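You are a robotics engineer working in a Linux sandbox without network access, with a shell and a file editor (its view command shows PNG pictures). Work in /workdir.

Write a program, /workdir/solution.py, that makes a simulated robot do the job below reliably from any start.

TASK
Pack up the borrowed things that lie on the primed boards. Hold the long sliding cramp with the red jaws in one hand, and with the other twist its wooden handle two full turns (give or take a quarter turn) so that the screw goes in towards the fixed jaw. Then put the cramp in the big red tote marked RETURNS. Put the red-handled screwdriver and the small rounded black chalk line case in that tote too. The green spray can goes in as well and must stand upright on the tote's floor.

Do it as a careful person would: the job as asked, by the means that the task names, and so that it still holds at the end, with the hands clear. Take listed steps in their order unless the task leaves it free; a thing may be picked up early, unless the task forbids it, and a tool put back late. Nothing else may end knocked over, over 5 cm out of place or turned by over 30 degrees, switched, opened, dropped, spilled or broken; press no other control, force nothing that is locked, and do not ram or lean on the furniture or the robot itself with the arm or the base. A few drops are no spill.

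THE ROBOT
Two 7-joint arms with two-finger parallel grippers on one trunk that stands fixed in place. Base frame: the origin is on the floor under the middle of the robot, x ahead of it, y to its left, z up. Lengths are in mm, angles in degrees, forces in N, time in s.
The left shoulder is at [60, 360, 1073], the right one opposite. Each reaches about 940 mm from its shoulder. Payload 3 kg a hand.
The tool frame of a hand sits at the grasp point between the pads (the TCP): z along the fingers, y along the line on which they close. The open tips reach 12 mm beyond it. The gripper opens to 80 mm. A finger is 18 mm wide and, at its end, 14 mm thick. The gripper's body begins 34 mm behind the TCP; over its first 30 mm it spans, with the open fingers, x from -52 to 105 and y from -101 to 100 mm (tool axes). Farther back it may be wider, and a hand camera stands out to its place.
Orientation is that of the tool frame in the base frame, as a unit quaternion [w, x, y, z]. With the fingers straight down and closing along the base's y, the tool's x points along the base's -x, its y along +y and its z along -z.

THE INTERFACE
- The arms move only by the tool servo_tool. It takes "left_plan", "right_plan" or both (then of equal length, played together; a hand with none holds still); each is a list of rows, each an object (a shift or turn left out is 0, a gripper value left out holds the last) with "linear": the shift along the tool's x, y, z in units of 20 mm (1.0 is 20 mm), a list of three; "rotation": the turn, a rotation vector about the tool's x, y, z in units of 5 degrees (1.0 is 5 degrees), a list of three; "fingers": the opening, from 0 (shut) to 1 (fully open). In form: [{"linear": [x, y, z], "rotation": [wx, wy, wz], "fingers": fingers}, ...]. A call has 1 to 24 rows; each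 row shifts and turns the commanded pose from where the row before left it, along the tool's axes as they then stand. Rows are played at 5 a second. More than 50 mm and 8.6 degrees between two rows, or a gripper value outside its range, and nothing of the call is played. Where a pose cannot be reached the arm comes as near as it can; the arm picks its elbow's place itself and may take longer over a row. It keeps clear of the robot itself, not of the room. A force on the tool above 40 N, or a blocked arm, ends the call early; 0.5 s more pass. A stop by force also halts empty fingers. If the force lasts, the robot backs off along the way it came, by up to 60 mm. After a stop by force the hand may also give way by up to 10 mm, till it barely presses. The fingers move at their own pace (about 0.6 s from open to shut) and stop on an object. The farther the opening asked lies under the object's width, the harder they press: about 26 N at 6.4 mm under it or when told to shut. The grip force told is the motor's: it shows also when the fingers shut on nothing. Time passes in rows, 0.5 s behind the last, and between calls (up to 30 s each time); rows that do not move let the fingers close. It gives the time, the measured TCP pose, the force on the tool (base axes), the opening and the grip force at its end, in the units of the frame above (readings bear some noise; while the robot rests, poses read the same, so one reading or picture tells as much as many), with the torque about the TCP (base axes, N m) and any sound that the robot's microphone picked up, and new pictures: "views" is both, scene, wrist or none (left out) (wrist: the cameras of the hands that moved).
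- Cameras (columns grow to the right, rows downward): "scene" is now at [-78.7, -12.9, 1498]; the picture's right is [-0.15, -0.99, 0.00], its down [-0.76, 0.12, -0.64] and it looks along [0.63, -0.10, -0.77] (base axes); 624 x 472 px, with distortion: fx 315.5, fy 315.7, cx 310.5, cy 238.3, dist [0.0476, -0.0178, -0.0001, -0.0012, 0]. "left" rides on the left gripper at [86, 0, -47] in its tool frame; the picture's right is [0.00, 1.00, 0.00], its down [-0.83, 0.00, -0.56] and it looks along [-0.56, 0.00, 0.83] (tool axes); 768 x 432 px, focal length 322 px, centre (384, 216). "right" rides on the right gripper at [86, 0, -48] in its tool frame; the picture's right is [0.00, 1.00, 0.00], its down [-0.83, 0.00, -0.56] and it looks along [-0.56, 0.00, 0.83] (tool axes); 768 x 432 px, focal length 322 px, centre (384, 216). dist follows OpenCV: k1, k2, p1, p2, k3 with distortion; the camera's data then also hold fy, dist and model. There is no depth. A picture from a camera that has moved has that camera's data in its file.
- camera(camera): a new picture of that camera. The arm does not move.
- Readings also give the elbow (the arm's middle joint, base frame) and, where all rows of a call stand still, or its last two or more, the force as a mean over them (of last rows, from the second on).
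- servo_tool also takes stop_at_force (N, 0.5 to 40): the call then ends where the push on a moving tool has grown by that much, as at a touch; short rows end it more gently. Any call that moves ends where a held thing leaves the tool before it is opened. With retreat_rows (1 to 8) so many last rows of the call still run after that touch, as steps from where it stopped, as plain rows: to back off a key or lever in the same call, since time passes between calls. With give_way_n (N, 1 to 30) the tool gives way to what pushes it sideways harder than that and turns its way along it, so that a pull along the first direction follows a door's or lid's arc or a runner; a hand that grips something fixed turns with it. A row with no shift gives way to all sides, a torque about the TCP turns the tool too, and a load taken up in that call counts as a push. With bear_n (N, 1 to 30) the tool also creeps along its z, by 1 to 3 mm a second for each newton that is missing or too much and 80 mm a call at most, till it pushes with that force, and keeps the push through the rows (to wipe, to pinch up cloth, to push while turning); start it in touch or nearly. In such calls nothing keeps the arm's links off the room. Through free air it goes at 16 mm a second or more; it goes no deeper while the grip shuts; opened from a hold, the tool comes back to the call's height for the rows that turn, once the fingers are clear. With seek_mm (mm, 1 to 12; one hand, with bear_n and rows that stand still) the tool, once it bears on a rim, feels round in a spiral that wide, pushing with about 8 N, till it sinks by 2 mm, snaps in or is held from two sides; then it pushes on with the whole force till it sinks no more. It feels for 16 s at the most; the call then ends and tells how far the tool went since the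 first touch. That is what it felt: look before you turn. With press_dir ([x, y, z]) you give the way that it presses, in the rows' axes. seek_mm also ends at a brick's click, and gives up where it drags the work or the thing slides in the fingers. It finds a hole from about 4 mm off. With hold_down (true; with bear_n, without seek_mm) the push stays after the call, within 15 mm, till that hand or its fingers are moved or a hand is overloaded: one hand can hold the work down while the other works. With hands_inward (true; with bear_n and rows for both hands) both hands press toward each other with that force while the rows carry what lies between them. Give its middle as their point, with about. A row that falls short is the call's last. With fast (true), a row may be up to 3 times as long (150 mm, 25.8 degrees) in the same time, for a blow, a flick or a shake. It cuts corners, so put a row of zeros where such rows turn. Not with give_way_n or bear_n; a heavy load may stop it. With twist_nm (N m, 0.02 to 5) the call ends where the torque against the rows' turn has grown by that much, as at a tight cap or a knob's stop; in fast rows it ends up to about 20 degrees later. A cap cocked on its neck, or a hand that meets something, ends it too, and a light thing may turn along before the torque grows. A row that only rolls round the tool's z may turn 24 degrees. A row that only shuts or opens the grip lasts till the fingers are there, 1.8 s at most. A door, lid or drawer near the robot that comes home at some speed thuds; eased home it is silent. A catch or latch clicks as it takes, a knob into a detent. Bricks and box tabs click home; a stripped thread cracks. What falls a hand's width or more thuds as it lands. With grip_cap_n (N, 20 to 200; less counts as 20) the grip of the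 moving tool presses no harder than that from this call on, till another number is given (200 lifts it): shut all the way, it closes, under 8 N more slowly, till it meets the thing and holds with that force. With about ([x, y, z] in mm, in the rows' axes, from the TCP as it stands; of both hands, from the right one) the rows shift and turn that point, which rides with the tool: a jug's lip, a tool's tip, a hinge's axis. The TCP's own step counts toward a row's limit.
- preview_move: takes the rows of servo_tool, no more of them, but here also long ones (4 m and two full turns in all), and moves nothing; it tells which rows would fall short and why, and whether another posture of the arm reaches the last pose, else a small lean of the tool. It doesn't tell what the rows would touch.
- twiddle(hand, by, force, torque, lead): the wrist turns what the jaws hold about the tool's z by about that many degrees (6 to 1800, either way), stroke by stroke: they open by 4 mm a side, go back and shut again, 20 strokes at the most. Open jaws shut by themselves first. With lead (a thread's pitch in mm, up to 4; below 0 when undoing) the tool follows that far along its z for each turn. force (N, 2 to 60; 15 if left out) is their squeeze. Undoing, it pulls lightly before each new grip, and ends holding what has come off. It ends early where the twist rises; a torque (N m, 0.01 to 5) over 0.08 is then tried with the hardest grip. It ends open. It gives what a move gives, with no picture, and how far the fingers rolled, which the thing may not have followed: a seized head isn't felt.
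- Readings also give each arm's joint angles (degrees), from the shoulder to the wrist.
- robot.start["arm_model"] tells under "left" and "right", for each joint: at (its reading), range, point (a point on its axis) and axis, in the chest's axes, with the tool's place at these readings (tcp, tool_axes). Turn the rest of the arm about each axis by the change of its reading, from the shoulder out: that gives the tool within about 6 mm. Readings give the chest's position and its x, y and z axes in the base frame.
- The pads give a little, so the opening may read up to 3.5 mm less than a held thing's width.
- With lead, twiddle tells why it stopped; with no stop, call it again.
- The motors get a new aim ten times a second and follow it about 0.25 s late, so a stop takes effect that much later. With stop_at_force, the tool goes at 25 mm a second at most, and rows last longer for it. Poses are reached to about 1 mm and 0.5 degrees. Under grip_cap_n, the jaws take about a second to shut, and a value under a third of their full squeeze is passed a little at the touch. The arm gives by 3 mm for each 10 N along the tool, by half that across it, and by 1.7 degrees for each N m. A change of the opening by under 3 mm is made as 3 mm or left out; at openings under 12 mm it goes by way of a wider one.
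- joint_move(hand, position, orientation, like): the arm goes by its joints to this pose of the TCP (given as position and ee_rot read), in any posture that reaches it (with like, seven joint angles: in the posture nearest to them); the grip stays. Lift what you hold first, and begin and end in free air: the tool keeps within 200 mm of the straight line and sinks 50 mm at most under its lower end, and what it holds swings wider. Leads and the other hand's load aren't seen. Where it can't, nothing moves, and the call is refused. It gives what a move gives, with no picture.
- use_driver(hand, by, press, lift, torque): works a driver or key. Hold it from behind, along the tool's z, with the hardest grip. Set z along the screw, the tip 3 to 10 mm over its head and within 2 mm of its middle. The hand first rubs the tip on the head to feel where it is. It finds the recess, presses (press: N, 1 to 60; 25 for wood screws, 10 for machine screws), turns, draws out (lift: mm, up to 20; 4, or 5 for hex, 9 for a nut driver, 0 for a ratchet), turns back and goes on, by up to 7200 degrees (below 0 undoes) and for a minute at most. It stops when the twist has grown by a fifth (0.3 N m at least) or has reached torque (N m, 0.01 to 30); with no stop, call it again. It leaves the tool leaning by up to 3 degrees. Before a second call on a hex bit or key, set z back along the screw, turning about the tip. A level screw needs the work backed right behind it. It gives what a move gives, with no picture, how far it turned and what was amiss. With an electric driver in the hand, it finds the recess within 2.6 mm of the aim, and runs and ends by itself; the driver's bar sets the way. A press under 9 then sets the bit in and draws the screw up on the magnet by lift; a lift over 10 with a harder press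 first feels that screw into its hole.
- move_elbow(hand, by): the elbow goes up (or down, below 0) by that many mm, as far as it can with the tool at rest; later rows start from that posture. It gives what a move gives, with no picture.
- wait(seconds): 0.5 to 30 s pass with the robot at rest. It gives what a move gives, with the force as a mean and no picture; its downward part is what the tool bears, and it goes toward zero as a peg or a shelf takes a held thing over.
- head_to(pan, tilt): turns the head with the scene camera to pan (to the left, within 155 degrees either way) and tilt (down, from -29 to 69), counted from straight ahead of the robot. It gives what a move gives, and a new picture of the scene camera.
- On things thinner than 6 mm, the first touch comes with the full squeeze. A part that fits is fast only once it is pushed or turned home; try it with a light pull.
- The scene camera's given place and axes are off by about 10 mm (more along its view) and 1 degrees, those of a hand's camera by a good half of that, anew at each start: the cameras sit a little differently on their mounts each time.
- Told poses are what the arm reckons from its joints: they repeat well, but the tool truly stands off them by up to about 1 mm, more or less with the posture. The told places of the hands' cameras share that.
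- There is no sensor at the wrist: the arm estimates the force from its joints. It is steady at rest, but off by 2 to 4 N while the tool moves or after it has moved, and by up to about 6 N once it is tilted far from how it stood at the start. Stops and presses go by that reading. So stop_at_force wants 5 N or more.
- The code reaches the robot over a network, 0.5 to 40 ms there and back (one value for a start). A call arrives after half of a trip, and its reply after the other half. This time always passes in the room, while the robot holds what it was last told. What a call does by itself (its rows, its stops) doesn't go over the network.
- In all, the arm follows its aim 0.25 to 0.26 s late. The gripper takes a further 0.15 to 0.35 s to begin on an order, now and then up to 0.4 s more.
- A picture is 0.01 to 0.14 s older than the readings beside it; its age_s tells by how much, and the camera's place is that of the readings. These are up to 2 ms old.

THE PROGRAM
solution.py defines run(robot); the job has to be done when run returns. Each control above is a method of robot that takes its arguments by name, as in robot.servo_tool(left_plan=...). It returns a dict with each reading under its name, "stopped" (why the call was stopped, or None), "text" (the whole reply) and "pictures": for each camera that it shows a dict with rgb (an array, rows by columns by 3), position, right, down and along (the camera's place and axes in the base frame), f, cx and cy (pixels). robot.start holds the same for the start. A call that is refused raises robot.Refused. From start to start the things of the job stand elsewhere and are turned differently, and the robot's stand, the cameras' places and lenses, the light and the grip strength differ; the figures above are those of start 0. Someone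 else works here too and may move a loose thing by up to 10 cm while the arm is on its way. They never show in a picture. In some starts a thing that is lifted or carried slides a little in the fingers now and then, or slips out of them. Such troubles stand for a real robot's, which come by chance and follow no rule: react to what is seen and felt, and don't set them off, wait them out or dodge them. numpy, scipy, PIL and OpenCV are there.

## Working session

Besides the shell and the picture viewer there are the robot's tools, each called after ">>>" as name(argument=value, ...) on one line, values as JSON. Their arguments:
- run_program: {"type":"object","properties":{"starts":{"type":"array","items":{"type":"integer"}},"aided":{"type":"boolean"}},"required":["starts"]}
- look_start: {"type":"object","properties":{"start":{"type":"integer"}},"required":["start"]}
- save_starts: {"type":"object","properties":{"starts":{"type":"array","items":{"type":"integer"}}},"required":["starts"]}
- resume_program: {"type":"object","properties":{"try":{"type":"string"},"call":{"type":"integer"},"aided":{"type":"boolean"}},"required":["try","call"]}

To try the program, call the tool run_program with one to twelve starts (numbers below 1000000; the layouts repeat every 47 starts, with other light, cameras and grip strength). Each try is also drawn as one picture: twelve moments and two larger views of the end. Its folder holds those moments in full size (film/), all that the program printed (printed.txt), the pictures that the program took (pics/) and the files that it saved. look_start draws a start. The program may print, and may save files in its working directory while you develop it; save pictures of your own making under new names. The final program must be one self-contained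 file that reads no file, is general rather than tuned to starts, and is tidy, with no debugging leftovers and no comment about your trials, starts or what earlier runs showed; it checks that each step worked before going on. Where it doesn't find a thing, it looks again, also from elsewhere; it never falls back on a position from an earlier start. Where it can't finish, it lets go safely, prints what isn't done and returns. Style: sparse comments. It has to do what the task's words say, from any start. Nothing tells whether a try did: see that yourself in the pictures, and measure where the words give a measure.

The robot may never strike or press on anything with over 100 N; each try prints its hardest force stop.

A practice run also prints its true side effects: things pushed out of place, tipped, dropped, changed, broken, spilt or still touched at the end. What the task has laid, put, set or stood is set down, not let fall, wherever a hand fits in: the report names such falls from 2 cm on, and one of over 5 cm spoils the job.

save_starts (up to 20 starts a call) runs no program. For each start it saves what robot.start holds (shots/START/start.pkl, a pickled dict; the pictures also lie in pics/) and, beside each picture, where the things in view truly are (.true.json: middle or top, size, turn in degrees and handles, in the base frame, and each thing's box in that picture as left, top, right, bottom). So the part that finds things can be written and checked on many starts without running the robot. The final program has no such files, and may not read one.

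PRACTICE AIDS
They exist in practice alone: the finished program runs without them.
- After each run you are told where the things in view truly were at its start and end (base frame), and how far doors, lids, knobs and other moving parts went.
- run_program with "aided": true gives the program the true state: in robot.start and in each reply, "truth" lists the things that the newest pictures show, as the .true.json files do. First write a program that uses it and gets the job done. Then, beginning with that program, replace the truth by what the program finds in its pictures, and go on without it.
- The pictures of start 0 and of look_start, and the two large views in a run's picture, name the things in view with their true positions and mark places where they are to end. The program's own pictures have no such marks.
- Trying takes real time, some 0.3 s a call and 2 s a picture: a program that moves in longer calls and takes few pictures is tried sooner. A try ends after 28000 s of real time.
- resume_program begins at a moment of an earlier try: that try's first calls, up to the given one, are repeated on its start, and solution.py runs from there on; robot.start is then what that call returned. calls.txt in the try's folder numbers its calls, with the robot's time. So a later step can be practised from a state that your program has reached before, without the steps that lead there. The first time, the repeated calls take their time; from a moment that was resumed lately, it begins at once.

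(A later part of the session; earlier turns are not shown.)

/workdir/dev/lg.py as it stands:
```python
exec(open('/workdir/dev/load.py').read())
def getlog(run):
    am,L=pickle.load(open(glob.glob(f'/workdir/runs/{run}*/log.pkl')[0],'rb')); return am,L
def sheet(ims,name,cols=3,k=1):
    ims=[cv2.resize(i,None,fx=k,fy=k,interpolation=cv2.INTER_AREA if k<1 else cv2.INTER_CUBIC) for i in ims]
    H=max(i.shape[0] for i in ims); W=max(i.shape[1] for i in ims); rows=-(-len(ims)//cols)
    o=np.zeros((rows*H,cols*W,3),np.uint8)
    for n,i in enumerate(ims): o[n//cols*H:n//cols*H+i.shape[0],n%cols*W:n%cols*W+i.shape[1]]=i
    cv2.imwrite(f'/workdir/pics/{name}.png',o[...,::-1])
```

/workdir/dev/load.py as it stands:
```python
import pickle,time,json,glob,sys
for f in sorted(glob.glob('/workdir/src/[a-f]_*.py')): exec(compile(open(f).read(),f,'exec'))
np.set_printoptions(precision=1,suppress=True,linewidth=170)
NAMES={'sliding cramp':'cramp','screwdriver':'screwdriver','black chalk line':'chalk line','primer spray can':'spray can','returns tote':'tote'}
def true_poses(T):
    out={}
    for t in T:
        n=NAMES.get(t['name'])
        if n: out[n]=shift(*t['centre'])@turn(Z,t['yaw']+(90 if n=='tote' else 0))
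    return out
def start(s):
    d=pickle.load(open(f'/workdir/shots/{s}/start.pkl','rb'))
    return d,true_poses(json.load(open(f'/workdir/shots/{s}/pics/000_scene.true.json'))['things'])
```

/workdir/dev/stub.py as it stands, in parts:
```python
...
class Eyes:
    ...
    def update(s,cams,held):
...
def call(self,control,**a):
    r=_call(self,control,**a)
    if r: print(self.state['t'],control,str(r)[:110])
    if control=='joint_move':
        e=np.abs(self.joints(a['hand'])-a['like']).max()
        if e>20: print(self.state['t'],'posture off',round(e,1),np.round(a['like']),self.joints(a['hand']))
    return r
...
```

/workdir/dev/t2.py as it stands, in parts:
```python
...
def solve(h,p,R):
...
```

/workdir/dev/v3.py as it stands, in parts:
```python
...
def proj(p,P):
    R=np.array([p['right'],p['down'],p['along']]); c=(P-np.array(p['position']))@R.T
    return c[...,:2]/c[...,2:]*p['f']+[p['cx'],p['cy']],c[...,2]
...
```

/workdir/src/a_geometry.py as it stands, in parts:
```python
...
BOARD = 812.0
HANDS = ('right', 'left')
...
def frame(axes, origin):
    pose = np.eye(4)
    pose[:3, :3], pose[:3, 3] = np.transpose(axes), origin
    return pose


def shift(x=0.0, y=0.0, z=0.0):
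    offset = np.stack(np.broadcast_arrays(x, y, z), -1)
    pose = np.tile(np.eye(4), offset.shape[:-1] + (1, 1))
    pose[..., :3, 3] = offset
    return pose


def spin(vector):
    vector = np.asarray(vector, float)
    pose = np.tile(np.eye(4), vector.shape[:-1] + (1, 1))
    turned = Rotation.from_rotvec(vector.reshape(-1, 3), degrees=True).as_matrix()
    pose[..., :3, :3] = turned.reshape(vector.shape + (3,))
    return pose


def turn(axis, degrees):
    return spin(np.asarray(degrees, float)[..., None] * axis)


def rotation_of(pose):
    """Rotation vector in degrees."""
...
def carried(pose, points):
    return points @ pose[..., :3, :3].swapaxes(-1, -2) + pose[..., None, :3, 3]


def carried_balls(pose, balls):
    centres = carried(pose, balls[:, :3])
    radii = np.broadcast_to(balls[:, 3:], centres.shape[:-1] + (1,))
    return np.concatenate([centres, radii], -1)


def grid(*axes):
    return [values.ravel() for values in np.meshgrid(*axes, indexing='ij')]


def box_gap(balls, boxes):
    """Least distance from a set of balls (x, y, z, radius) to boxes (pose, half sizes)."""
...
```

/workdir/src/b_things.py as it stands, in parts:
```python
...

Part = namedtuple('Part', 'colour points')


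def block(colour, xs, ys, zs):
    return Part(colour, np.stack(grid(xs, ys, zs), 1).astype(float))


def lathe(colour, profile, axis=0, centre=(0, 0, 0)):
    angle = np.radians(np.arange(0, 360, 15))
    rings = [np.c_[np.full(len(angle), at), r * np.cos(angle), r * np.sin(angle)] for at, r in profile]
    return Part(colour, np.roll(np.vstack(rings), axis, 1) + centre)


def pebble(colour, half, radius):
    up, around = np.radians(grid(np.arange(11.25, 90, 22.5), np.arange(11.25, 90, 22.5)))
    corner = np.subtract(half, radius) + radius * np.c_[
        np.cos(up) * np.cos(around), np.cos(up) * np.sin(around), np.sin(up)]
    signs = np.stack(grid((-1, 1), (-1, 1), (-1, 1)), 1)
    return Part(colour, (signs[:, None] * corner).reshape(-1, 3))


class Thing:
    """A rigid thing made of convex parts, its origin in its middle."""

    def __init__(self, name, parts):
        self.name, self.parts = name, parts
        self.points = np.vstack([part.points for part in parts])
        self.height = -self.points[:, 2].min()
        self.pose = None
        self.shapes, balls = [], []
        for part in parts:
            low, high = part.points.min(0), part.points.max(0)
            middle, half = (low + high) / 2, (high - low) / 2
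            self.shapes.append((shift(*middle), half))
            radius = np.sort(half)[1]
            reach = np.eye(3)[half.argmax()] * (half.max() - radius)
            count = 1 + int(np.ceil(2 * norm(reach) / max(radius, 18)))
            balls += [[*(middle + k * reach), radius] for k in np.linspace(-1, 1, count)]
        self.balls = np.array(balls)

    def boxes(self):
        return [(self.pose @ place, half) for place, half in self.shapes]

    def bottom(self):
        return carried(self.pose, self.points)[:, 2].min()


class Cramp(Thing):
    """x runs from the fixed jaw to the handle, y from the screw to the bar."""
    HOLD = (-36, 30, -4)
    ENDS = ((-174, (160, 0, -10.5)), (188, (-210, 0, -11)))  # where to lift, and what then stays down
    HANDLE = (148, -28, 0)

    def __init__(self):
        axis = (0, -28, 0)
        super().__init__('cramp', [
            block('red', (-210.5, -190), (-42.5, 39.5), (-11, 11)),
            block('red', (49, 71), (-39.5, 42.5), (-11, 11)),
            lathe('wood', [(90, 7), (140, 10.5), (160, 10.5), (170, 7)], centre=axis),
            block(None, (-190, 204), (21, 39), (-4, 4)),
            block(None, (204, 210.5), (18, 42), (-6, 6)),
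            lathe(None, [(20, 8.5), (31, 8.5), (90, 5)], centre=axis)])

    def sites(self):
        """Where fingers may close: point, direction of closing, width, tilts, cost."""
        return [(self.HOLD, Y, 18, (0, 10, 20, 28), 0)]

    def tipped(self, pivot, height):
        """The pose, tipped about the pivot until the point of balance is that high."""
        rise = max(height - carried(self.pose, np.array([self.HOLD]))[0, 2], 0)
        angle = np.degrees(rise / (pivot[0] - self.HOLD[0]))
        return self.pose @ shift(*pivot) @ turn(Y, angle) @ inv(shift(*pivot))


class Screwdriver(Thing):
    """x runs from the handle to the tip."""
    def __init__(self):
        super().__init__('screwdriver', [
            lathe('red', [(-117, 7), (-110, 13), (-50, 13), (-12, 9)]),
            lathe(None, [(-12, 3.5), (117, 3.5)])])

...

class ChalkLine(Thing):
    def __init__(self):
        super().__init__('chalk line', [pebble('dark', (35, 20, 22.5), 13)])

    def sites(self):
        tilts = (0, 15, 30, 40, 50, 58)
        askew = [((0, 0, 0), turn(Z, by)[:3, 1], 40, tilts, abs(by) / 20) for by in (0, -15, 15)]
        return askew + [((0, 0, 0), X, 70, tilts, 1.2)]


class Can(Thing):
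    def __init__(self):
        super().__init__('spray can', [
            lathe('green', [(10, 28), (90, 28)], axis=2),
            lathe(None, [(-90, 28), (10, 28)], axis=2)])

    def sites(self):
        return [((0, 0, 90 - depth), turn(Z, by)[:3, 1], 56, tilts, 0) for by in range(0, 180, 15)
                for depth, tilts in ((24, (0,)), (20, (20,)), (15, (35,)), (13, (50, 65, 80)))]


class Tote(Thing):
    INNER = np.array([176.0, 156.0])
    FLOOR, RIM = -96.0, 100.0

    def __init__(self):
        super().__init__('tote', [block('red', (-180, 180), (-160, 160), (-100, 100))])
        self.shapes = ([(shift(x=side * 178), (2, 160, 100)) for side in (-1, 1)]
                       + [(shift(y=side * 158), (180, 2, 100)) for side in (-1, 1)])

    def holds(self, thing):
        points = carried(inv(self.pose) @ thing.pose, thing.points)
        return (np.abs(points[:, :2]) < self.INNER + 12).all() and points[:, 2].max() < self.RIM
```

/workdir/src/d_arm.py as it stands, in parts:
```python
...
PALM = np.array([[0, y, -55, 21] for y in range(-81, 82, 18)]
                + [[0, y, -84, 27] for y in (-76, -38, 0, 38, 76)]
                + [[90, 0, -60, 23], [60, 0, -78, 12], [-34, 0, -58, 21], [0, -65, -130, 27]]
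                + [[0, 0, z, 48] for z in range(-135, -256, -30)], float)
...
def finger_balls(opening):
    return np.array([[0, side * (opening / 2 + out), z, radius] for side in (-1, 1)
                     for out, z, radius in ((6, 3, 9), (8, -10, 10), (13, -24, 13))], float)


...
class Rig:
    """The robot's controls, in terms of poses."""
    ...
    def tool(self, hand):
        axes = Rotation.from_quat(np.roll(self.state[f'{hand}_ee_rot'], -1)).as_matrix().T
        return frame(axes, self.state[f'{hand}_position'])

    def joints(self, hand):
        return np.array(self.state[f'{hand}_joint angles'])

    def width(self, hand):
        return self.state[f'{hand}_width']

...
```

View /workdir/pics/a.png

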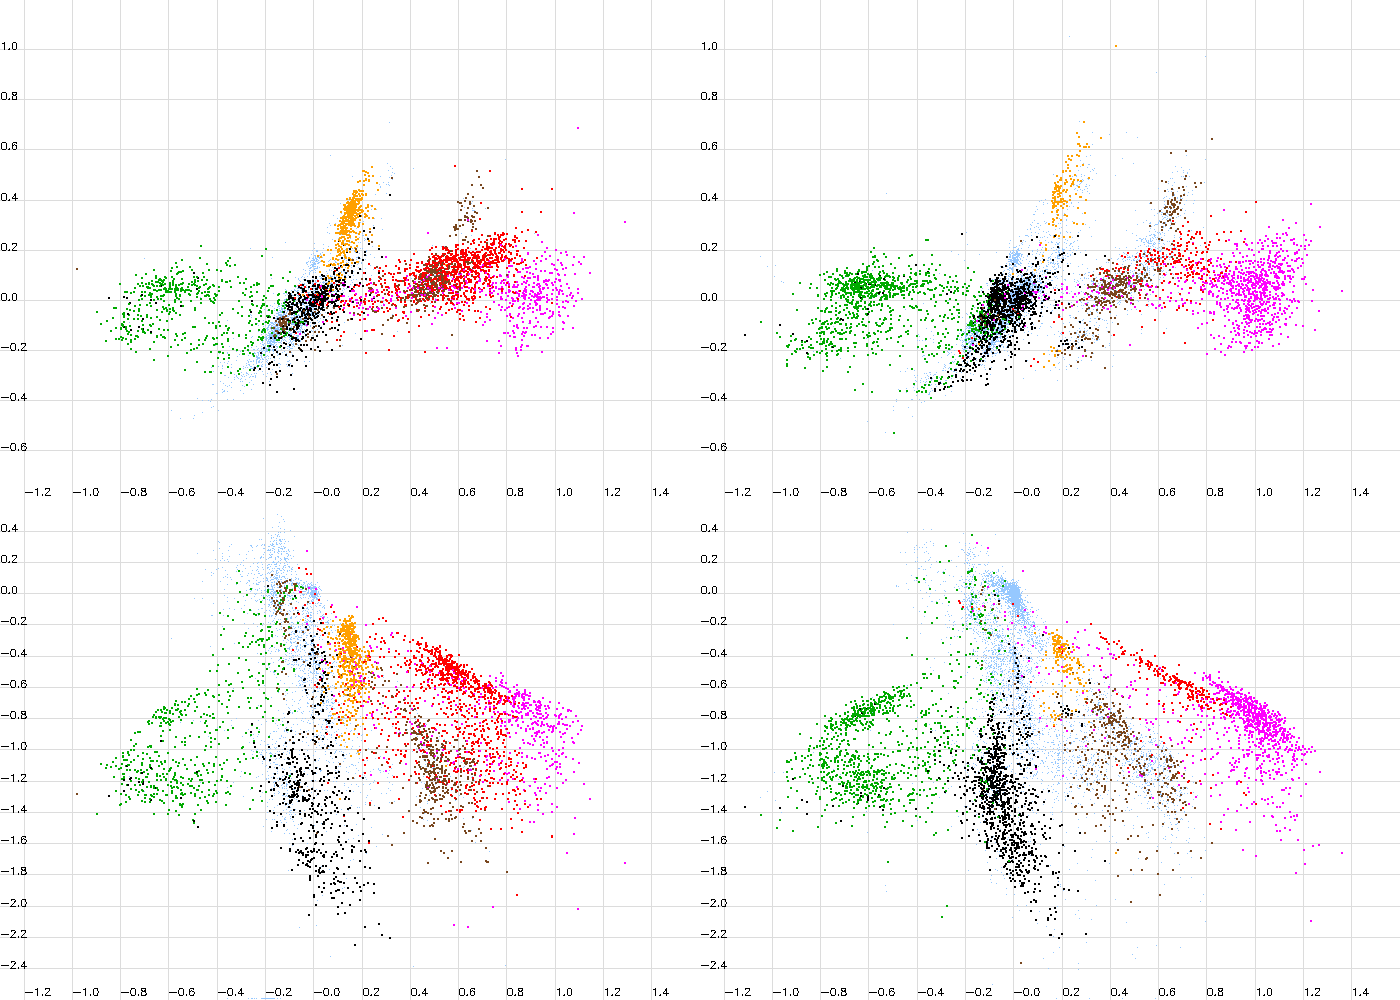

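```bash
cd /workdir; cat > dev/v1.py <<'E'
exec(open('/workdir/dev/lg.py').read())
am,L=getlog('013')
W={'left':np.array([168,137,121.]),'right':np.array([215,168,148.])}
ims=[]
for i in (12,13,38,50):
    c=L[i]['cam']; rgb=L[i]['state']['pictures'][c]['rgb']
    sh=np.log((cv2.GaussianBlur(rgb.astype(np.float32),(0,0),.7)+6)/(W[c]+6)); y=sh[...,1]-sh[...,2]; r=sh[...,0]-sh[...,1]-.65*y
    f=lambda v:cv2.applyColorMap((v*128+100).clip(0,255).astype(np.uint8),cv2.COLORMAP_TURBO)[...,::-1]
    ims+=[f(r),f(y*1.5),f(-sh.mean(2)/2)]
sheet(ims,'a',3,0.6)
rgb=L[46]['state']['pictures']['right']['rgb']; r2=L[10]['state']['pictures']['right']['rgb']; r3=L[38]['state']['pictures']['left']['rgb']
sheet([rgb[300:,130:290],rgb[300:,490:650],r3[300:,130:290],r3[300:,490:650]],'b',2,4)
E
python3 dev/v1.py
```

```text
(no output)
```

View /workdir/pics/a.png

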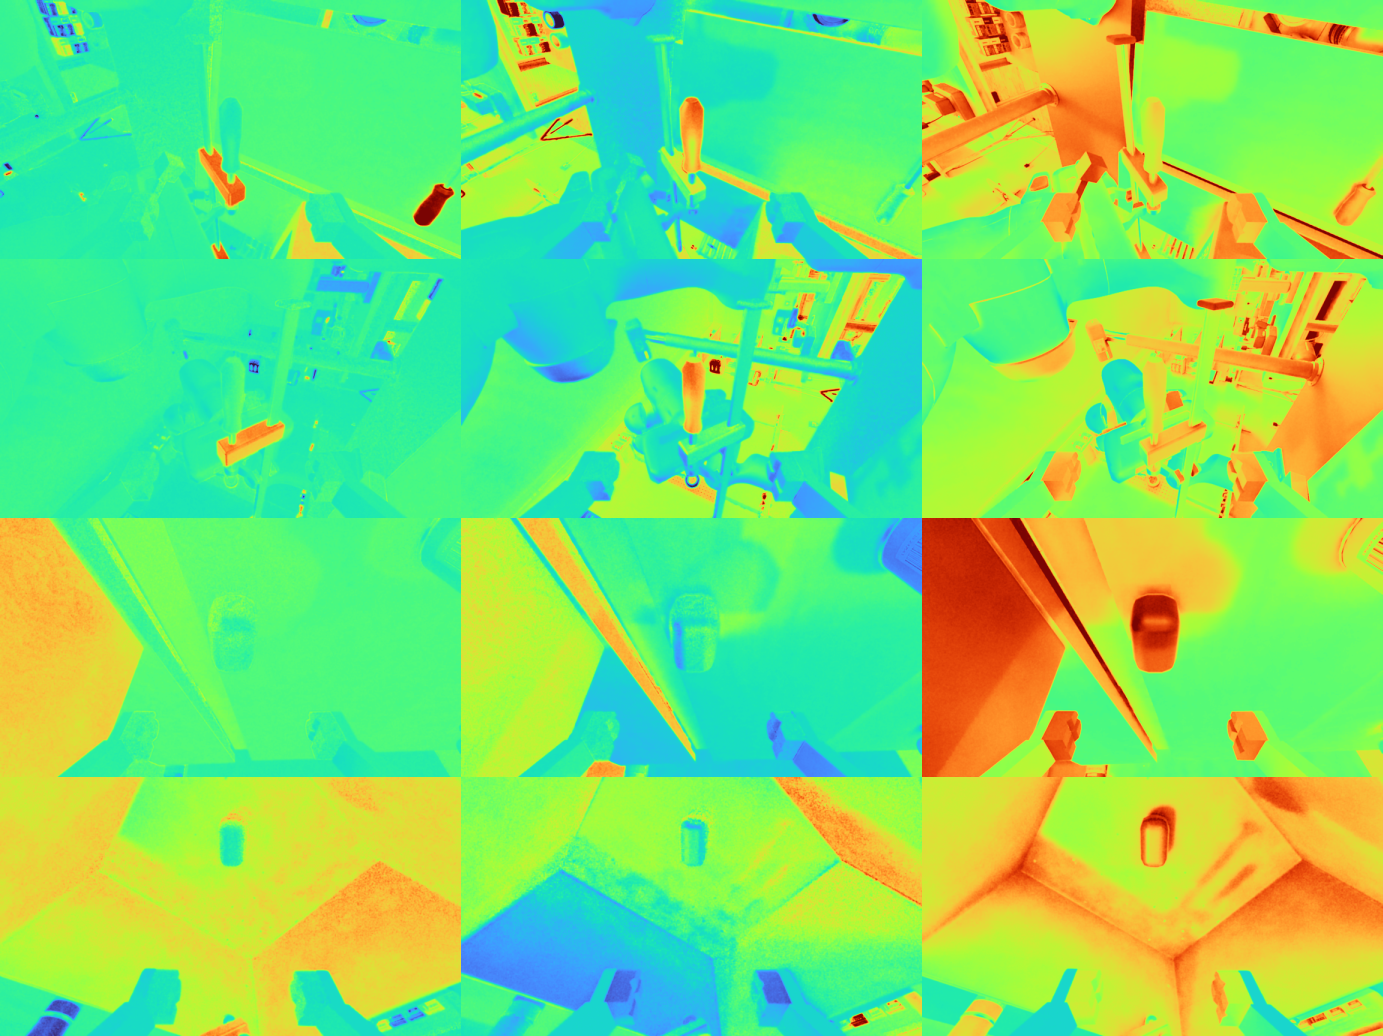

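View /workdir/pics/b.png

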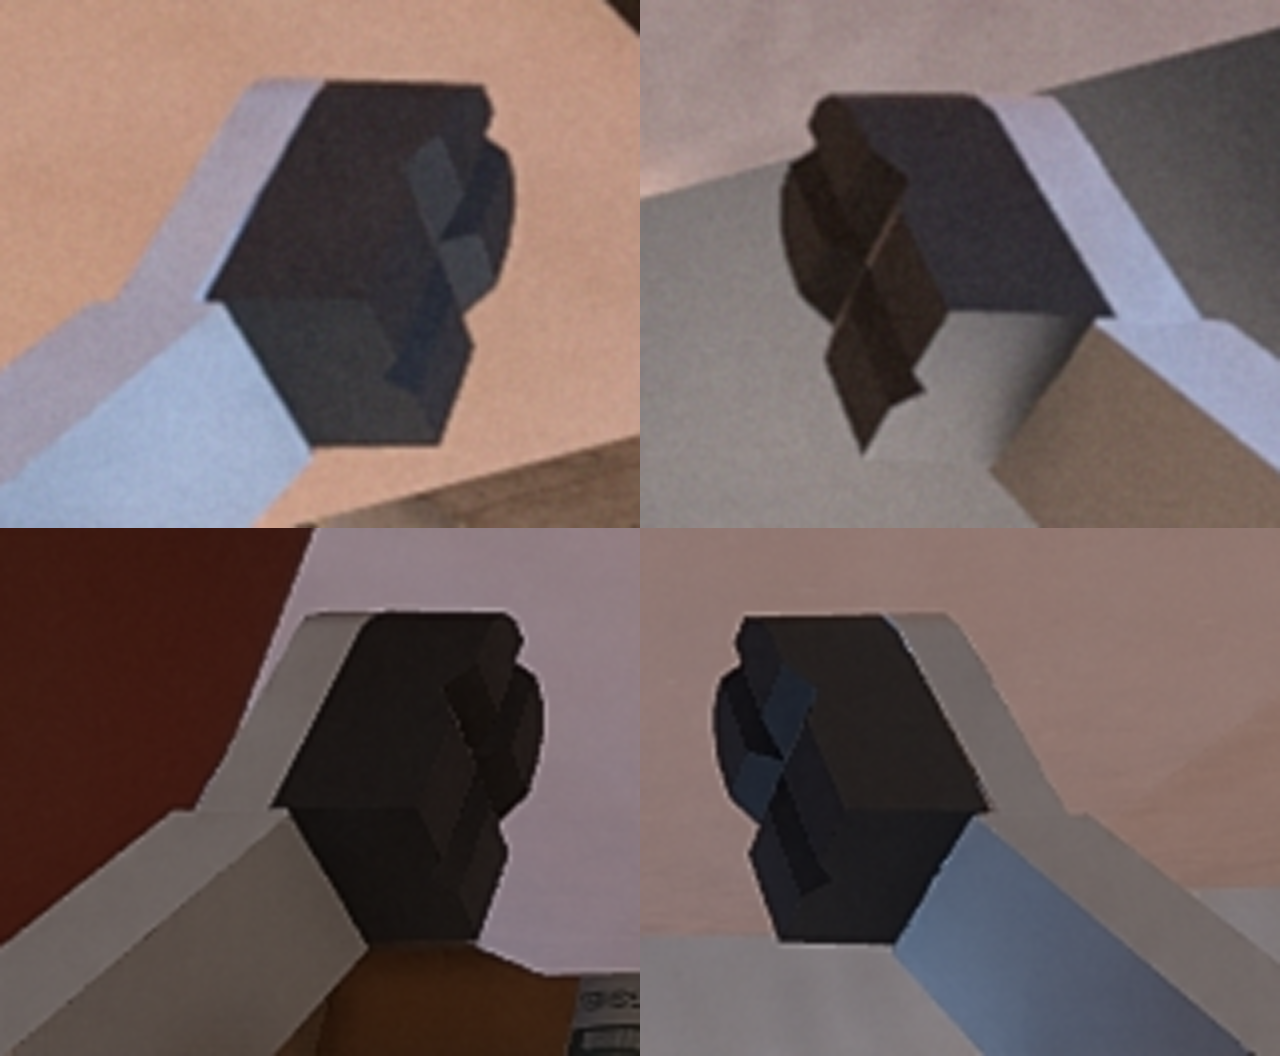

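```bash
cd /workdir; cat > src/c_vision.py <<'E'

# ---------------------------------------------------------------- seeing

Edges = namedtuple('Edges', 'slopes misses found noise reach share')
Fit = namedtuple('Fit', 'poses covariance seen found')


def sample(image, pixels):
    pixels = pixels.astype(np.float32)
    return cv2.remap(image, pixels[..., 0], pixels[..., 1], cv2.INTER_LINEAR, borderMode=cv2.BORDER_REPLICATE)


def hidden(eye, points, boxes, balls):
    """Which of the points lie behind a box or a ball."""
    rays, centres = points - eye, balls[:, :3] - eye
    along = rays @ centres.T
    square = (rays ** 2).sum(1)[:, None]
    nearest = (along / square).clip(0, 1)
    covered = ((centres ** 2).sum(1) - 2 * nearest * along + nearest ** 2 * square < balls[:, 3] ** 2).any(1)
    for pose, half in boxes:
        origin, directions = (eye - pose[:3, 3]) @ pose[:3, :3], rays @ pose[:3, :3] + 1e-9
        low, high = (-origin - half) / directions, (half - origin) / directions
        covered |= np.minimum(low, high).max(1).clip(0) < np.maximum(low, high).min(1).clip(max=1)
    return covered


class Camera:
    """pose is how far the camera sits from where it is told to be; white is the boards' colour in it."""

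    def __init__(self, name):
        self.name, self.pose, self.white = name, np.eye(4), None


class View:
    """A picture as maps that are about 1 on a part of each colour and 0 on the boards."""

    def __init__(self, camera, picture, robot_balls, fingers=None):
        self.camera, self.robot_balls, self.fingers = camera, robot_balls, fingers
        self.told = frame([picture['right'], picture['down'], picture['along']], picture['position'])
        self.focal, self.centre = picture['f'], np.array([picture['cx'], picture['cy']])
        rgb = np.asarray(picture['rgb'], np.float32)
        if picture.get('dist') is not None:
            lens, ideal = (np.array([[self.focal, 0, picture['cx']], [0, fy, picture['cy']], [0, 0, 1]])
                           for fy in (picture['fy'], self.focal))
            rgb = cv2.undistort(rgb, lens, np.array(picture['dist']), None, ideal)
        self.rgb = cv2.GaussianBlur(rgb, (0, 0), 0.6) + 6
        self.size = np.array(rgb.shape[1::-1])
        if camera.white is None:
            x, y = grid(np.arange(400, 1000, 15), np.arange(-300, 700, 15))
            pixels, inside = self.project(np.c_[x, y, np.full(len(x), BOARD)])
            colours = sample(self.rgb, pixels[None, inside])[0]
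            camera.white = np.median(colours[colours[:, 1] > 0.75 * np.percentile(colours[:, 1], 85)], 0)
        r, g, b = np.log(self.rgb / camera.white).transpose(2, 0, 1)
        yellow = g - b
        red = r - g - 0.65 * yellow  # the same in daylight and lamplight
        plain = (2 - np.abs(red) / 0.2).clip(0, 1)
        self.shades = {'brick': red / 0.4, 'red': red / 0.6, 'scarlet': red / 0.95, 'green': -red / 0.65,
                       'wood': plain * yellow / 0.42, 'black': plain * -g / 1.3}

    def eye(self):
        return self.told @ self.camera.pose

    def project(self, points, eye=None):
        """Pixels, and which of them are in the picture."""
        local = carried(inv(self.eye() if eye is None else eye), points)
        pixels = self.focal * local[..., :2] / local[..., 2:].clip(1) + self.centre
        return pixels, (local[..., 2] > 25) & ((pixels > 3) & (pixels < self.size - 4)).all(-1)

    def shows(self, points, boxes):
        return self.project(points)[1] & ~hidden(self.eye()[:3, 3], points, boxes, self.robot_balls)

    def blobs(self, part, height):
        """Places at that height where a patch of the part's colour and about its size is seen."""
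        eye, places = self.eye(), []
        area = np.sort(np.ptp(part.points, axis=0))[1:].prod()
        for level in (0.45, 0.8):
            mask = cv2.morphologyEx((self.shades[part.colour] > level).view(np.uint8), cv2.MORPH_OPEN, np.ones((2, 2)))
            _, _, stats, middles = cv2.connectedComponentsWithStats(mask, connectivity=4)
            rays = np.c_[(middles[1:] - self.centre) / self.focal, np.ones(len(middles) - 1)] @ eye[:3, :3].T
            depth = (height - eye[2, 3]) / rays[:, 2].clip(max=-1e-3)
            share = stats[1:, cv2.CC_STAT_AREA] * (depth / self.focal) ** 2 / area
            places.append((eye[:3, 3] + depth[:, None] * rays)[(depth > 0) & (share > 0.15) & (share < 3.5)])
        return np.vstack(places)

    def outline(self, part, pose, eye):
        """Points round the part's silhouette, with their outward directions in the picture."""
        corners = part.points[carried(inv(eye) @ pose, part.points)[:, 2] > 25]
        if len(corners) < 4:
            return np.empty((0, 3)), np.empty((0, 2))
        pixels = self.project(carried(pose, corners), eye)[0]
        hull = cv2.convexHull(pixels.astype(np.float32), returnPoints=False).ravel()
        after = np.roll(hull, -1)
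        sides = pixels[after] - pixels[hull]
        lengths = norm(sides, axis=1) + 1e-6
        ends = np.cumsum(lengths)
        count = int(np.clip(ends[-1] / 3, 12, 90))
        at = (np.arange(count) + 0.5) * ends[-1] / count
        i = np.searchsorted(ends, at)
        back = ((ends[i] - at) / lengths[i])[:, None]
        return back * corners[hull[i]] + (1 - back) * corners[after[i]], sides[i, ::-1] * (1, -1) / lengths[i, None]

    def steps(self, colour, pixels, normals, reach):
        """How far out from each pixel the colour ends, and whether it does."""
        offsets = np.arange(-int(2 * reach) - 4, int(2 * reach) + 5) / 2
        lines = pixels[:, None] + offsets[:, None] * normals[:, None]
        rgb = sample(self.rgb, lines)
        change = norm(rgb[:, 2:] - rgb[:, :-2], axis=2)
        if colour == 'steel':
            gate = 4 * change[:, 3:-3] / rgb[:, 4:-4].sum(2) ** 0.5 / 20
        else:
            shade = sample(self.shades[colour], lines)
            gate = (shade[:, :-8] - shade[:, 8:]).clip(0, 0.8) * (4 * shade[:, :-8] - 1).clip(0, 1)
        top = (gate * np.sqrt(change[:, 3:-3]) * np.exp(-(offsets[4:-4] / reach) ** 2 / 2)).argmax(1)
        rows, around = np.arange(len(top)), top[:, None] + np.arange(1, 6)
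        weights = change[rows[:, None], around] ** 3 + 1e-6
        return (offsets[around + 1] * weights).sum(1) / weights.sum(1), gate[rows, top] > 0.25

    def edges(self, part, pose, eye, boxes, covariance, narrowing):
        """Matches the silhouette to the picture; slopes are by shifts and turns of the part and of the camera."""
        points, normals = self.outline(part, pose, eye)
        whole = len(points)
        pixels, keep = self.project(carried(pose, points), eye)
        if boxes is not None and keep.any():
            keep &= ~hidden(eye[:3, 3], carried(pose, points), boxes, self.robot_balls)
        if keep.sum() < 4:
            return None
        points, normals, pixels = points[keep], normals[keep], pixels[keep]
        relative = inv(eye) @ pose
        local = carried(relative, points)
        scale = self.focal / local[:, 2:]
        slope = scale * np.c_[normals, -(normals * local[:, :2]).sum(1) / local[:, 2]]
        own = slope @ relative[:3, :3]
        slopes = np.hstack([own, np.radians(np.cross(points, own)), -slope, -np.radians(np.cross(local, slope))])
        doubt = np.sqrt(((slopes @ covariance) * slopes).sum(1).mean())
        reach = np.clip(2.5 * doubt * narrowing, max(2.0, 1.5 * np.median(scale)), 50)
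        if part.colour == 'steel' and narrowing > 0.2:
            return None
        misses, found = self.steps(part.colour, pixels, normals, reach)
        noise = np.hypot(0.4, 0.4 * scale[:, 0]) * max(1, len(points) / 10) ** 0.5
        return Edges(slopes, misses, found, noise * (2 if part.colour == 'steel' else 1), reach, len(points) / whole)


class Eyes:
    """Keeps the poses of the things and the cameras' mounts, with a Kalman filter over them all."""

    def __init__(self, rig, things):
        self.rig, self.things = rig, things
        self.cameras = {name: Camera(name) for name in ('scene', *HANDS)}
        self.slots = {body: np.arange(6) + 6 * i for i, body in enumerate([*self.cameras.values(), *things])}
        spread = np.ones(6 * len(self.slots))
        spread[:18] = 8, 8, 12, 0.8, 0.8, 0.8, *(4, 4, 6, 0.5, 0.5, 0.5) * 2
        self.covariance = np.diag(spread ** 2)

    def view(self, name, fresh=True):
        rig = self.rig
        if fresh:
            rig.call('camera', camera=name)
        balls = []
        for hand in HANDS:
            fingers = finger_balls(rig.width(hand))
            balls.append(carried_balls(rig.tool(hand), fingers * (1, 1, 1, 1.25)) if hand == name
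                         else rig.arms[hand].balls(rig.joints(hand), np.vstack([PALM, fingers])))
        fingers = rig.tool(name) if name in HANDS and rig.width(name) > 79 else None
        return View(self.cameras[name], rig.state['pictures'][name], np.vstack(balls), fingers)

    def boxes(self, but):
        return [box for thing in self.things if thing is not but and thing.pose is not None for box in thing.boxes()]

    def doubting(self, thing, spread):
        """The covariance, with all that was known of the thing replaced by this spread."""
        covariance, slot = self.covariance.copy(), self.slots[thing]
        covariance[slot] = covariance[:, slot] = 0
        covariance[slot, slot] = np.square(spread)
        return covariance

    def fit(self, views, guesses, covariance):
        """Moves the guessed poses and the cameras until the silhouettes match; nothing is kept yet."""
        starts = {body: guesses.get(body, body.pose) for body in self.slots}
        boxes = {thing: self.boxes(thing) for thing in guesses}
        prior, state = inv(covariance), np.zeros(len(covariance))

        def pose_of(body):
            change = state[self.slots[body]]
            return starts[body] @ shift(*change[:3]) @ spin(change[3:])

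        for narrowing in (1, 0.6, 0.35, 0.2, 0.1, 0):
            matches, poses = [], {thing: pose_of(thing) for thing in guesses}
            seen, found = dict.fromkeys(guesses, 0.0), dict.fromkeys(guesses, 0.0)
            for view in views:
                eye, mount = view.told @ pose_of(view.camera), self.slots[view.camera]
                for thing in guesses:
                    slots = np.r_[self.slots[thing], mount]
                    for part in thing.marked:
                        edges = view.edges(part, poses[thing], eye, boxes[thing], covariance[np.ix_(slots, slots)], narrowing)
                        if edges:
                            matches.append((slots, edges))
                            share = edges.share * part.weight
                            seen[thing] += share
                            found[thing] += share * (edges.found & (np.abs(edges.misses) < 0.8 * edges.reach)).mean()
                for part in PADS * (view.fingers is not None):
                    spread = np.pad(covariance[np.ix_(mount, mount)], (6, 0))
                    edges = view.edges(part, view.fingers, eye, None, spread, narrowing)
                    if edges:
                        matches.append((mount, edges._replace(slopes=edges.slopes[:, 6:])))
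            step = np.zeros_like(state)
            for strictness in (1, 2, 3):
                information, pull = prior.copy(), -prior @ state
                for slots, edges in matches:
                    left = edges.misses - edges.slopes @ step[slots]
                    weights = edges.found / edges.noise ** 2 / (1 + (strictness * left / edges.reach) ** 2) ** 2
                    information[np.ix_(slots, slots)] += edges.slopes.T * weights @ edges.slopes
                    pull[slots] += edges.slopes.T * weights @ edges.misses
                step = np.linalg.solve(information, pull)
            state += step
        poses = {body: pose_of(body) for body in starts if starts[body] is not None}
        return Fit(poses, inv(information), seen, found)

    def keep(self, fit):
        self.covariance = fit.covariance
        for body, pose in fit.poses.items():
            body.pose = pose

    def guesses(self, thing, views):
        """The likeliest poses of the thing at rest, going by patches of its colours."""
        tote, boxes, poses = self.things[0], self.boxes(thing), []
        for stance in thing.stances:
            height = -carried(stance, thing.points)[:, 2].min()
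            for part in thing.coloured:
                middle = carried(stance, part.points).mean(0)
                places = np.vstack([view.blobs(part, BOARD + height + middle[2]) for view in views])
                places = places[(places[:, 0] > 120) & (places[:, 0] < 1200) & (np.abs(places[:, 1]) < 900)]
                places = places[np.unique(places // 6, axis=0, return_index=True)[1]]
                turns = turn(Z, thing.yaws) @ shift(*-middle) @ stance
                poses.append((shift(*places.T)[:, None] @ turns).reshape(-1, 4, 4))
        poses = np.concatenate(poses)
        if boxes and len(poses):
            poses = poses[box_gap(carried_balls(poses, thing.balls), boxes) > -thing.balls[:, 3].max() * 0.7]
        if not len(poses):
            return []
        merit = np.zeros(len(poses))
        for view in views:
            for part in thing.coloured:
                points = carried(poses, part.core)
                shade = sample(view.shades[part.colour], view.project(points)[0]).clip(0, 0.9) - 0.4
                merit += (shade * view.shows(points.reshape(-1, 3), boxes).reshape(shade.shape)).mean(1)
        chosen = []
        while len(chosen) < 5 and merit.max() > max(0.1, chosen and 0.4 * top or 0):
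            top = top if chosen else merit.max()
            pose = poses[merit.argmax()]
            chosen.append(pose)
            alike = (norm(poses[:, :3, 3] - pose[:3, 3], axis=1) < 25) & (poses[:, :3, 0] @ pose[:3, 0] > 0.9)
            merit[alike] = 0
        return chosen

    def search(self, thing, views):
        """Looks for the thing everywhere; gives the best fit, if it is convincing."""
        covariance = self.doubting(thing, thing.spread)
        fits = [self.fit(views, {thing: pose}, covariance) for pose in self.guesses(thing, views)]
        return max(fits, key=lambda fit: fit.found[thing] - 0.5 * fit.seen[thing], default=None)
E
python3 - <<'E'
s=open('/workdir/src/b_things.py').read()
s=s.replace('''Part = namedtuple('Part', 'colour points')
''','''class Part:
    """A convex piece of one colour; core holds a few points well inside it."""

    def __init__(self, colour, points, weight=1.0):
        self.colour, self.points, self.weight = colour, points, weight
        low, high = points.min(0), points.max(0)
        half = (high - low) / 2
        inset = np.minimum(half, np.where(half < 0.7 * half.max(), 20, 12))
        self.core = (low + high) / 2 + np.unique(np.stack(grid(*[(-1, 0, 1)] * 3), 1) * (half - inset), axis=0)
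''')
s=s.replace('''    return Part(colour, np.stack(grid(xs, ys, zs), 1).astype(float))''','''    sides = [np.linspace(low, high, 2 + int((high - low) / 90)) for low, high in (xs, ys, zs)]
    return Part(colour, np.stack(grid(*sides), 1))''')
s=s.replace('''    """A rigid thing made of convex parts, its origin in its middle."""
''','''    """A rigid thing made of convex parts, its origin in its middle."""
    stances = [np.eye(4)]
    yaws = np.arange(0, 360, 10)
    spread = (7, 7, 2, 1, 1, 7)  # of a first guess: shifts, then turns
''')
s=s.replace('''        self.points = np.vstack''','''        self.marked = [part for part in parts if part.colour]
        self.coloured = [part for part in self.marked if part.colour != 'steel']
        self.points = np.vstack''')
s=s.replace("block(None, (-190, 204)","block('steel', (-190, 204)")
s=s.replace("lathe('red', [(-117","lathe('scarlet', [(-117").replace("lathe(None, [(-12, 3.5)","lathe('steel', [(-12, 3.5)").replace("pebble('dark'","pebble('black'").replace("block('red', (-180","block('brick', (-180")
s=s.replace("    HOLD = (-36","    yaws = np.arange(0, 360, 3)\n    spread = (7, 7, 2, 1, 2, 3)\n    HOLD = (-36")
s=s.replace("class ChalkLine(Thing):\n","class ChalkLine(Thing):\n    yaws = np.arange(0, 180, 20)\n    spread = (7, 7, 2, 1, 1, 15)\n\n")
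s=s.replace("class Can(Thing):\n","class Can(Thing):\n    yaws = [0]\n\n")
s=s.replace("class Tote(Thing):\n","class Tote(Thing):\n    yaws = np.arange(0, 180, 15)\n    spread = (35, 35, 1, 0.1, 0.1, 8)\n")
s+='''

PADS = [block('black', (-9, 9), sorted((side * 40, side * 49)), (-11, 12)) for side in (-1, 1)]
'''
open('/workdir/src/b_things.py','w').write(s)
E
cat > dev/vis.py <<'E'
exec(open('/workdir/dev/lg.py').read())
class FakeRobot:
    class Refused(Exception): pass
    def __init__(s,st): s.start=st
def world(st):
    rig=Rig(FakeRobot(st)); things=[Tote(),Cramp(),Screwdriver(),ChalkLine(),Can()]
    return rig,things,Eyes(rig,things)
def draw(view,things,poses=None,k=1):
    im=cv2.resize((view.rgb-6).clip(0,255).astype(np.uint8),None,fx=k,fy=k,interpolation=cv2.INTER_CUBIC); eye=view.eye()
    L=[(t.marked,(poses or {}).get(t,t.pose)) for t in things]
    if view.fingers is not None: L.append((PADS,view.fingers))
    for parts,P in L:
        if P is None: continue
        for part in parts:
            pts,n=view.outline(part,P,eye)
            if not len(pts): continue
            px,ok=view.project(carried(P,pts))
            for u in px[ok]: cv2.circle(im,tuple(np.round((u+.5)*k-.5).astype(int)),0 if k<2 else 1,(0,255,255),-1)
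    return im
def err(t,P,T):
    d=(P[:3,3]-T[:3,3]); a=np.degrees(np.arctan2(P[1,0],P[0,0])-np.arctan2(T[1,0],T[0,0]))
    m={'tote':180,'chalk line':180,'spray can':1e-9}.get(t.name,360)
    return np.r_[d,(a+m/2)%m-m/2]
E
cat > dev/v4.py <<'E'
exec(open('/workdir/dev/vis.py').read())
am,L=getlog('013'); d,T=start(0)
rig,things,eyes=world(d); views=[]
for l in L[:9]:
    rig.state.update(l['state']); views.append(eyes.view(l['cam'],False))
for t in things:
    t0=time.time(); f=eyes.search(t,views)
    if f: eyes.keep(f); print(t.name,err(t,t.pose,L[8]['poses'][t.name]),round(f.seen[t],2),round(f.found[t]/f.seen[t],2),round(time.time()-t0,1))
for t in things: print(t.name,err(t,t.pose,L[8]['poses'][t.name]))
for c in eyes.cameras.values(): print(c.name,c.pose[:3,3],rotation_of(c.pose)*10,c.white)
sheet([draw(v,things) for v in views],'a',3,0.85)
E
python3 dev/v4.py
```

```text
tote [-1.3  0.4  0.   0. ] 6.07 0.83 1.4
cramp [-1.1 -0.4 -2.6 -0. ] 19.26 0.82 5.7
screwdriver [ 0.1 -0.2 -2.4 -0.3] 17.61 0.72 1.2
chalk line [ 1.4  0.  -6.3  0.8] 9.0 0.99 1.6
spray can [ 0.3  0.4 -4.7  0. ] 8.2 0.82 0.3
tote [-1.4  0.5 -0.1 -0. ]
cramp [-1.1 -0.4 -2.6 -0. ]
screwdriver [ 0.1 -0.1 -2.6 -0.3]
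chalk line [ 1.3  0.  -6.2  0.9]
spray can [ 0.3  0.4 -4.7  0. ]
scene [ 4.5  0.4 -2.2] [-2.4  4.4 -6.7] [192.3 161.9 144.5]
right [-2.1  2.4  5.6] [ 0.8  1.4 -5.2] [199.8 158.5 140. ]
left [-1.  -1.4 -4.1] [-3.6 -1.1  0.1] [163.  130.8 114.7]
```

View /workdir/pics/a.png

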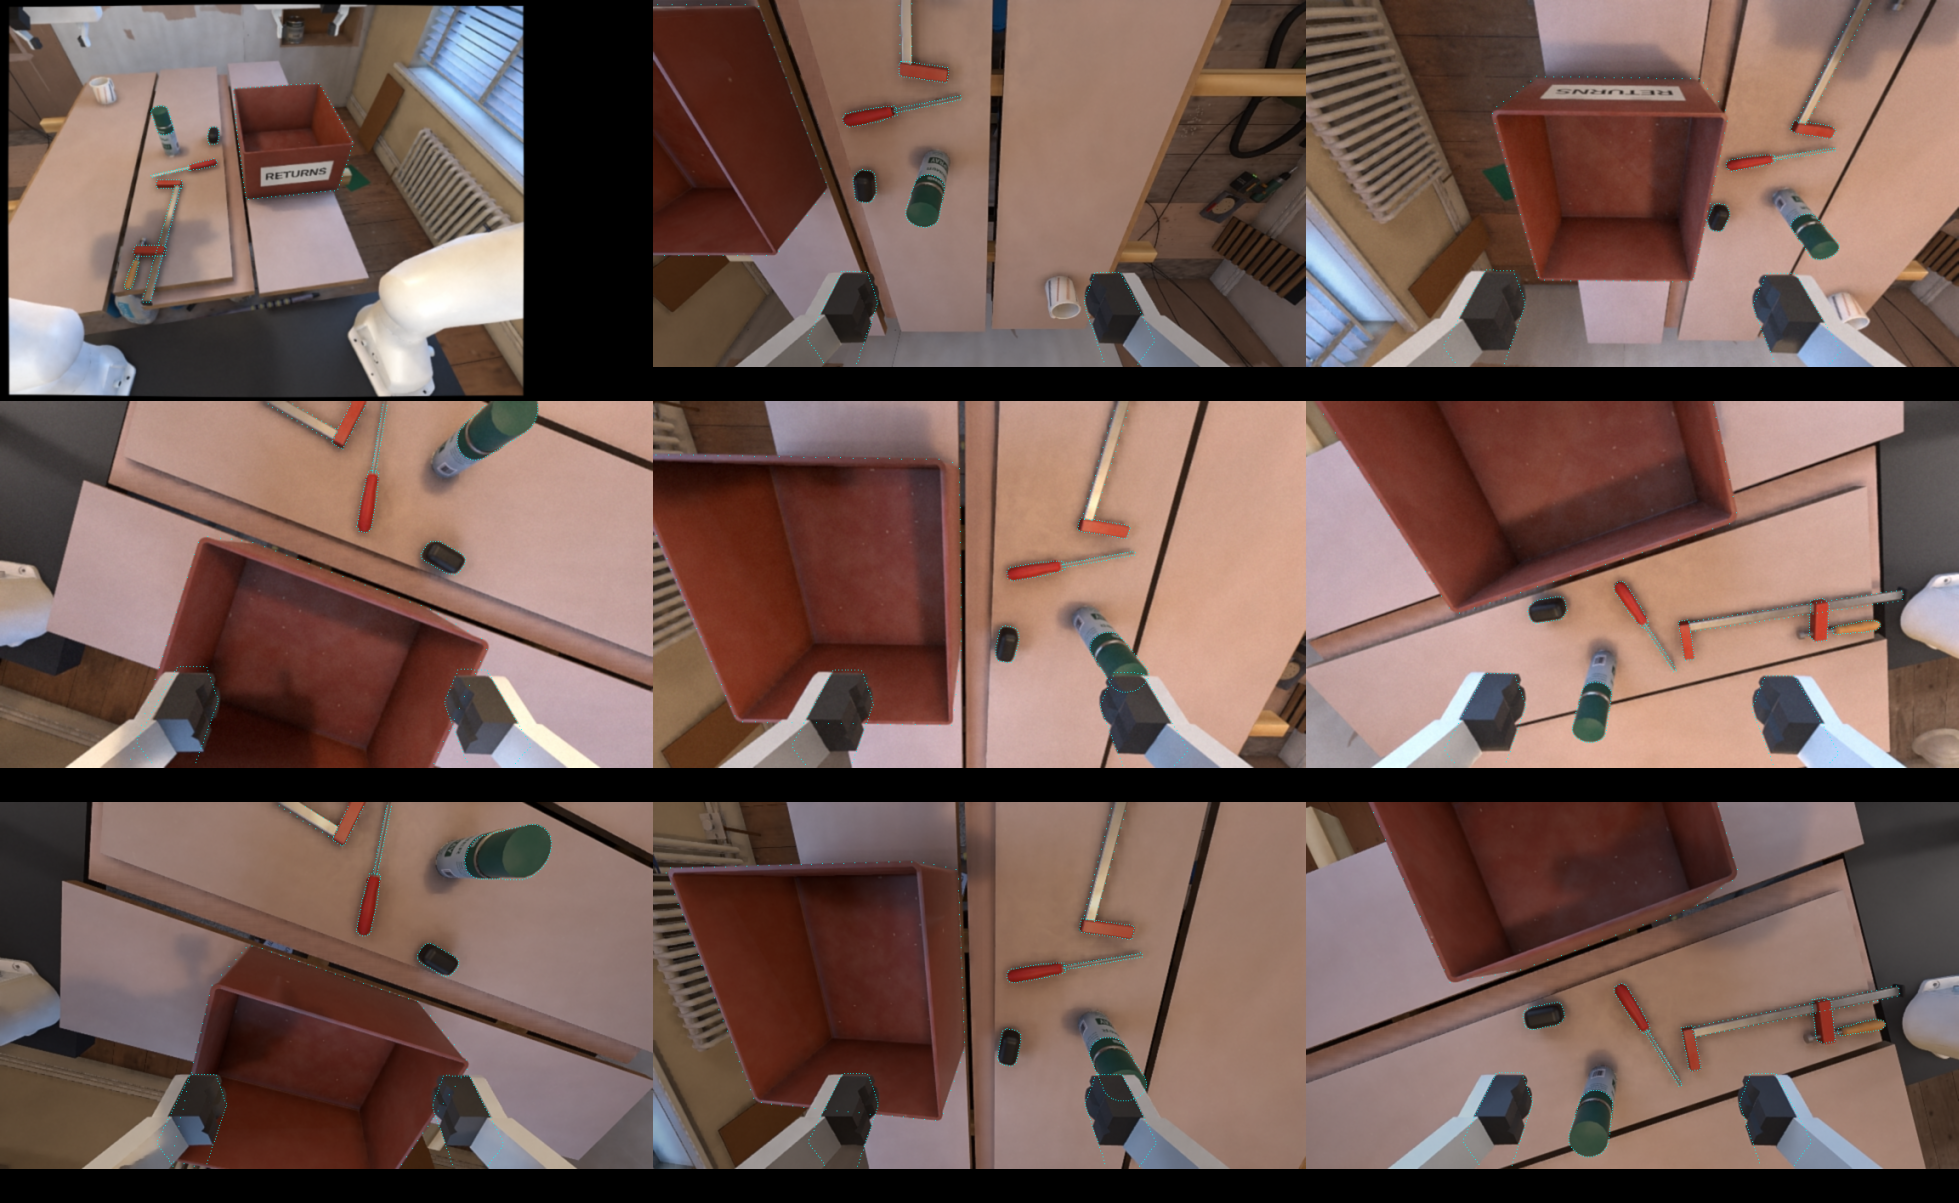

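```bash
cd /workdir; cat > dev/v5.py <<'E'
exec(open('/workdir/dev/vis.py').read())
am,L=getlog('013'); d,T=start(0)
rig,things,eyes=world(d); views={}
tote,cramp,driver,chalk,can=things
for i in list(range(12))+[12,24,38,53,46]:
    l=L[i]; rig.state.update(l['state']); views[i]=eyes.view(l['cam'],False)
for t in things: t.pose=L[8]['poses'][t.name]; eyes.covariance=eyes.doubting(t,[.4,.4,.3,.1,.1,.3])
P0=PADS; PADS=[]
use=[cramp,can,driver,chalk]
f=eyes.fit([views[i] for i in range(11)],{t:t.pose for t in use},eyes.covariance); eyes.keep(f)
f=eyes.fit([views[i] for i in (24,38,53)],{t:t.pose for t in use[1:]},eyes.covariance); eyes.keep(f)
for c in eyes.cameras.values(): print(c.name,c.pose[:3,3],rotation_of(c.pose)*10,np.sqrt(np.diag(eyes.covariance)[eyes.slots[c]])*10)
for t in things: print(t.name,err(t,t.pose,L[8]['poses'][t.name]))
PADS=P0
def crop(i,x,y,w,h,k): return draw(views[i],things,k=k)[y*k:(y+h)*k,x*k:(x+w)*k]
sheet([crop(24,320,30,130,220,4),crop(38,330,100,130,220,4),crop(53,320,20,130,220,4),crop(10,150,212,130,220,4),crop(38,150,212,130,220,4),crop(4,290,40,130,220,4),crop(6,230,160,130,220,4),crop(2,420,80,130,220,4)],'a',4,.9)
E
python3 dev/v5.py
```

```text
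scene [ 9.8 -2.2 -3.6] [-2.9  1.1 -5.7] [33.2 41.  23.   2.2  2.   1.6]
right [-0.9  2.   1.4] [-1.1  0.  -4.7] [4.5 4.  3.7 0.5 0.5 0.4]
left [-0.3  1.9 -6.9] [-1.5 -1.9 -0.2] [4.1 6.6 3.3 0.7 0.4 0.4]
tote [0. 0. 0. 0.]
cramp [-0.8  0.1  0.  -0.1]
screwdriver [ 0.2 -0.   0.1 -0.3]
chalk line [ 0.2  0.2 -0.2  0. ]
spray can [-0.1 -0.2 -0.4  0. ]
```

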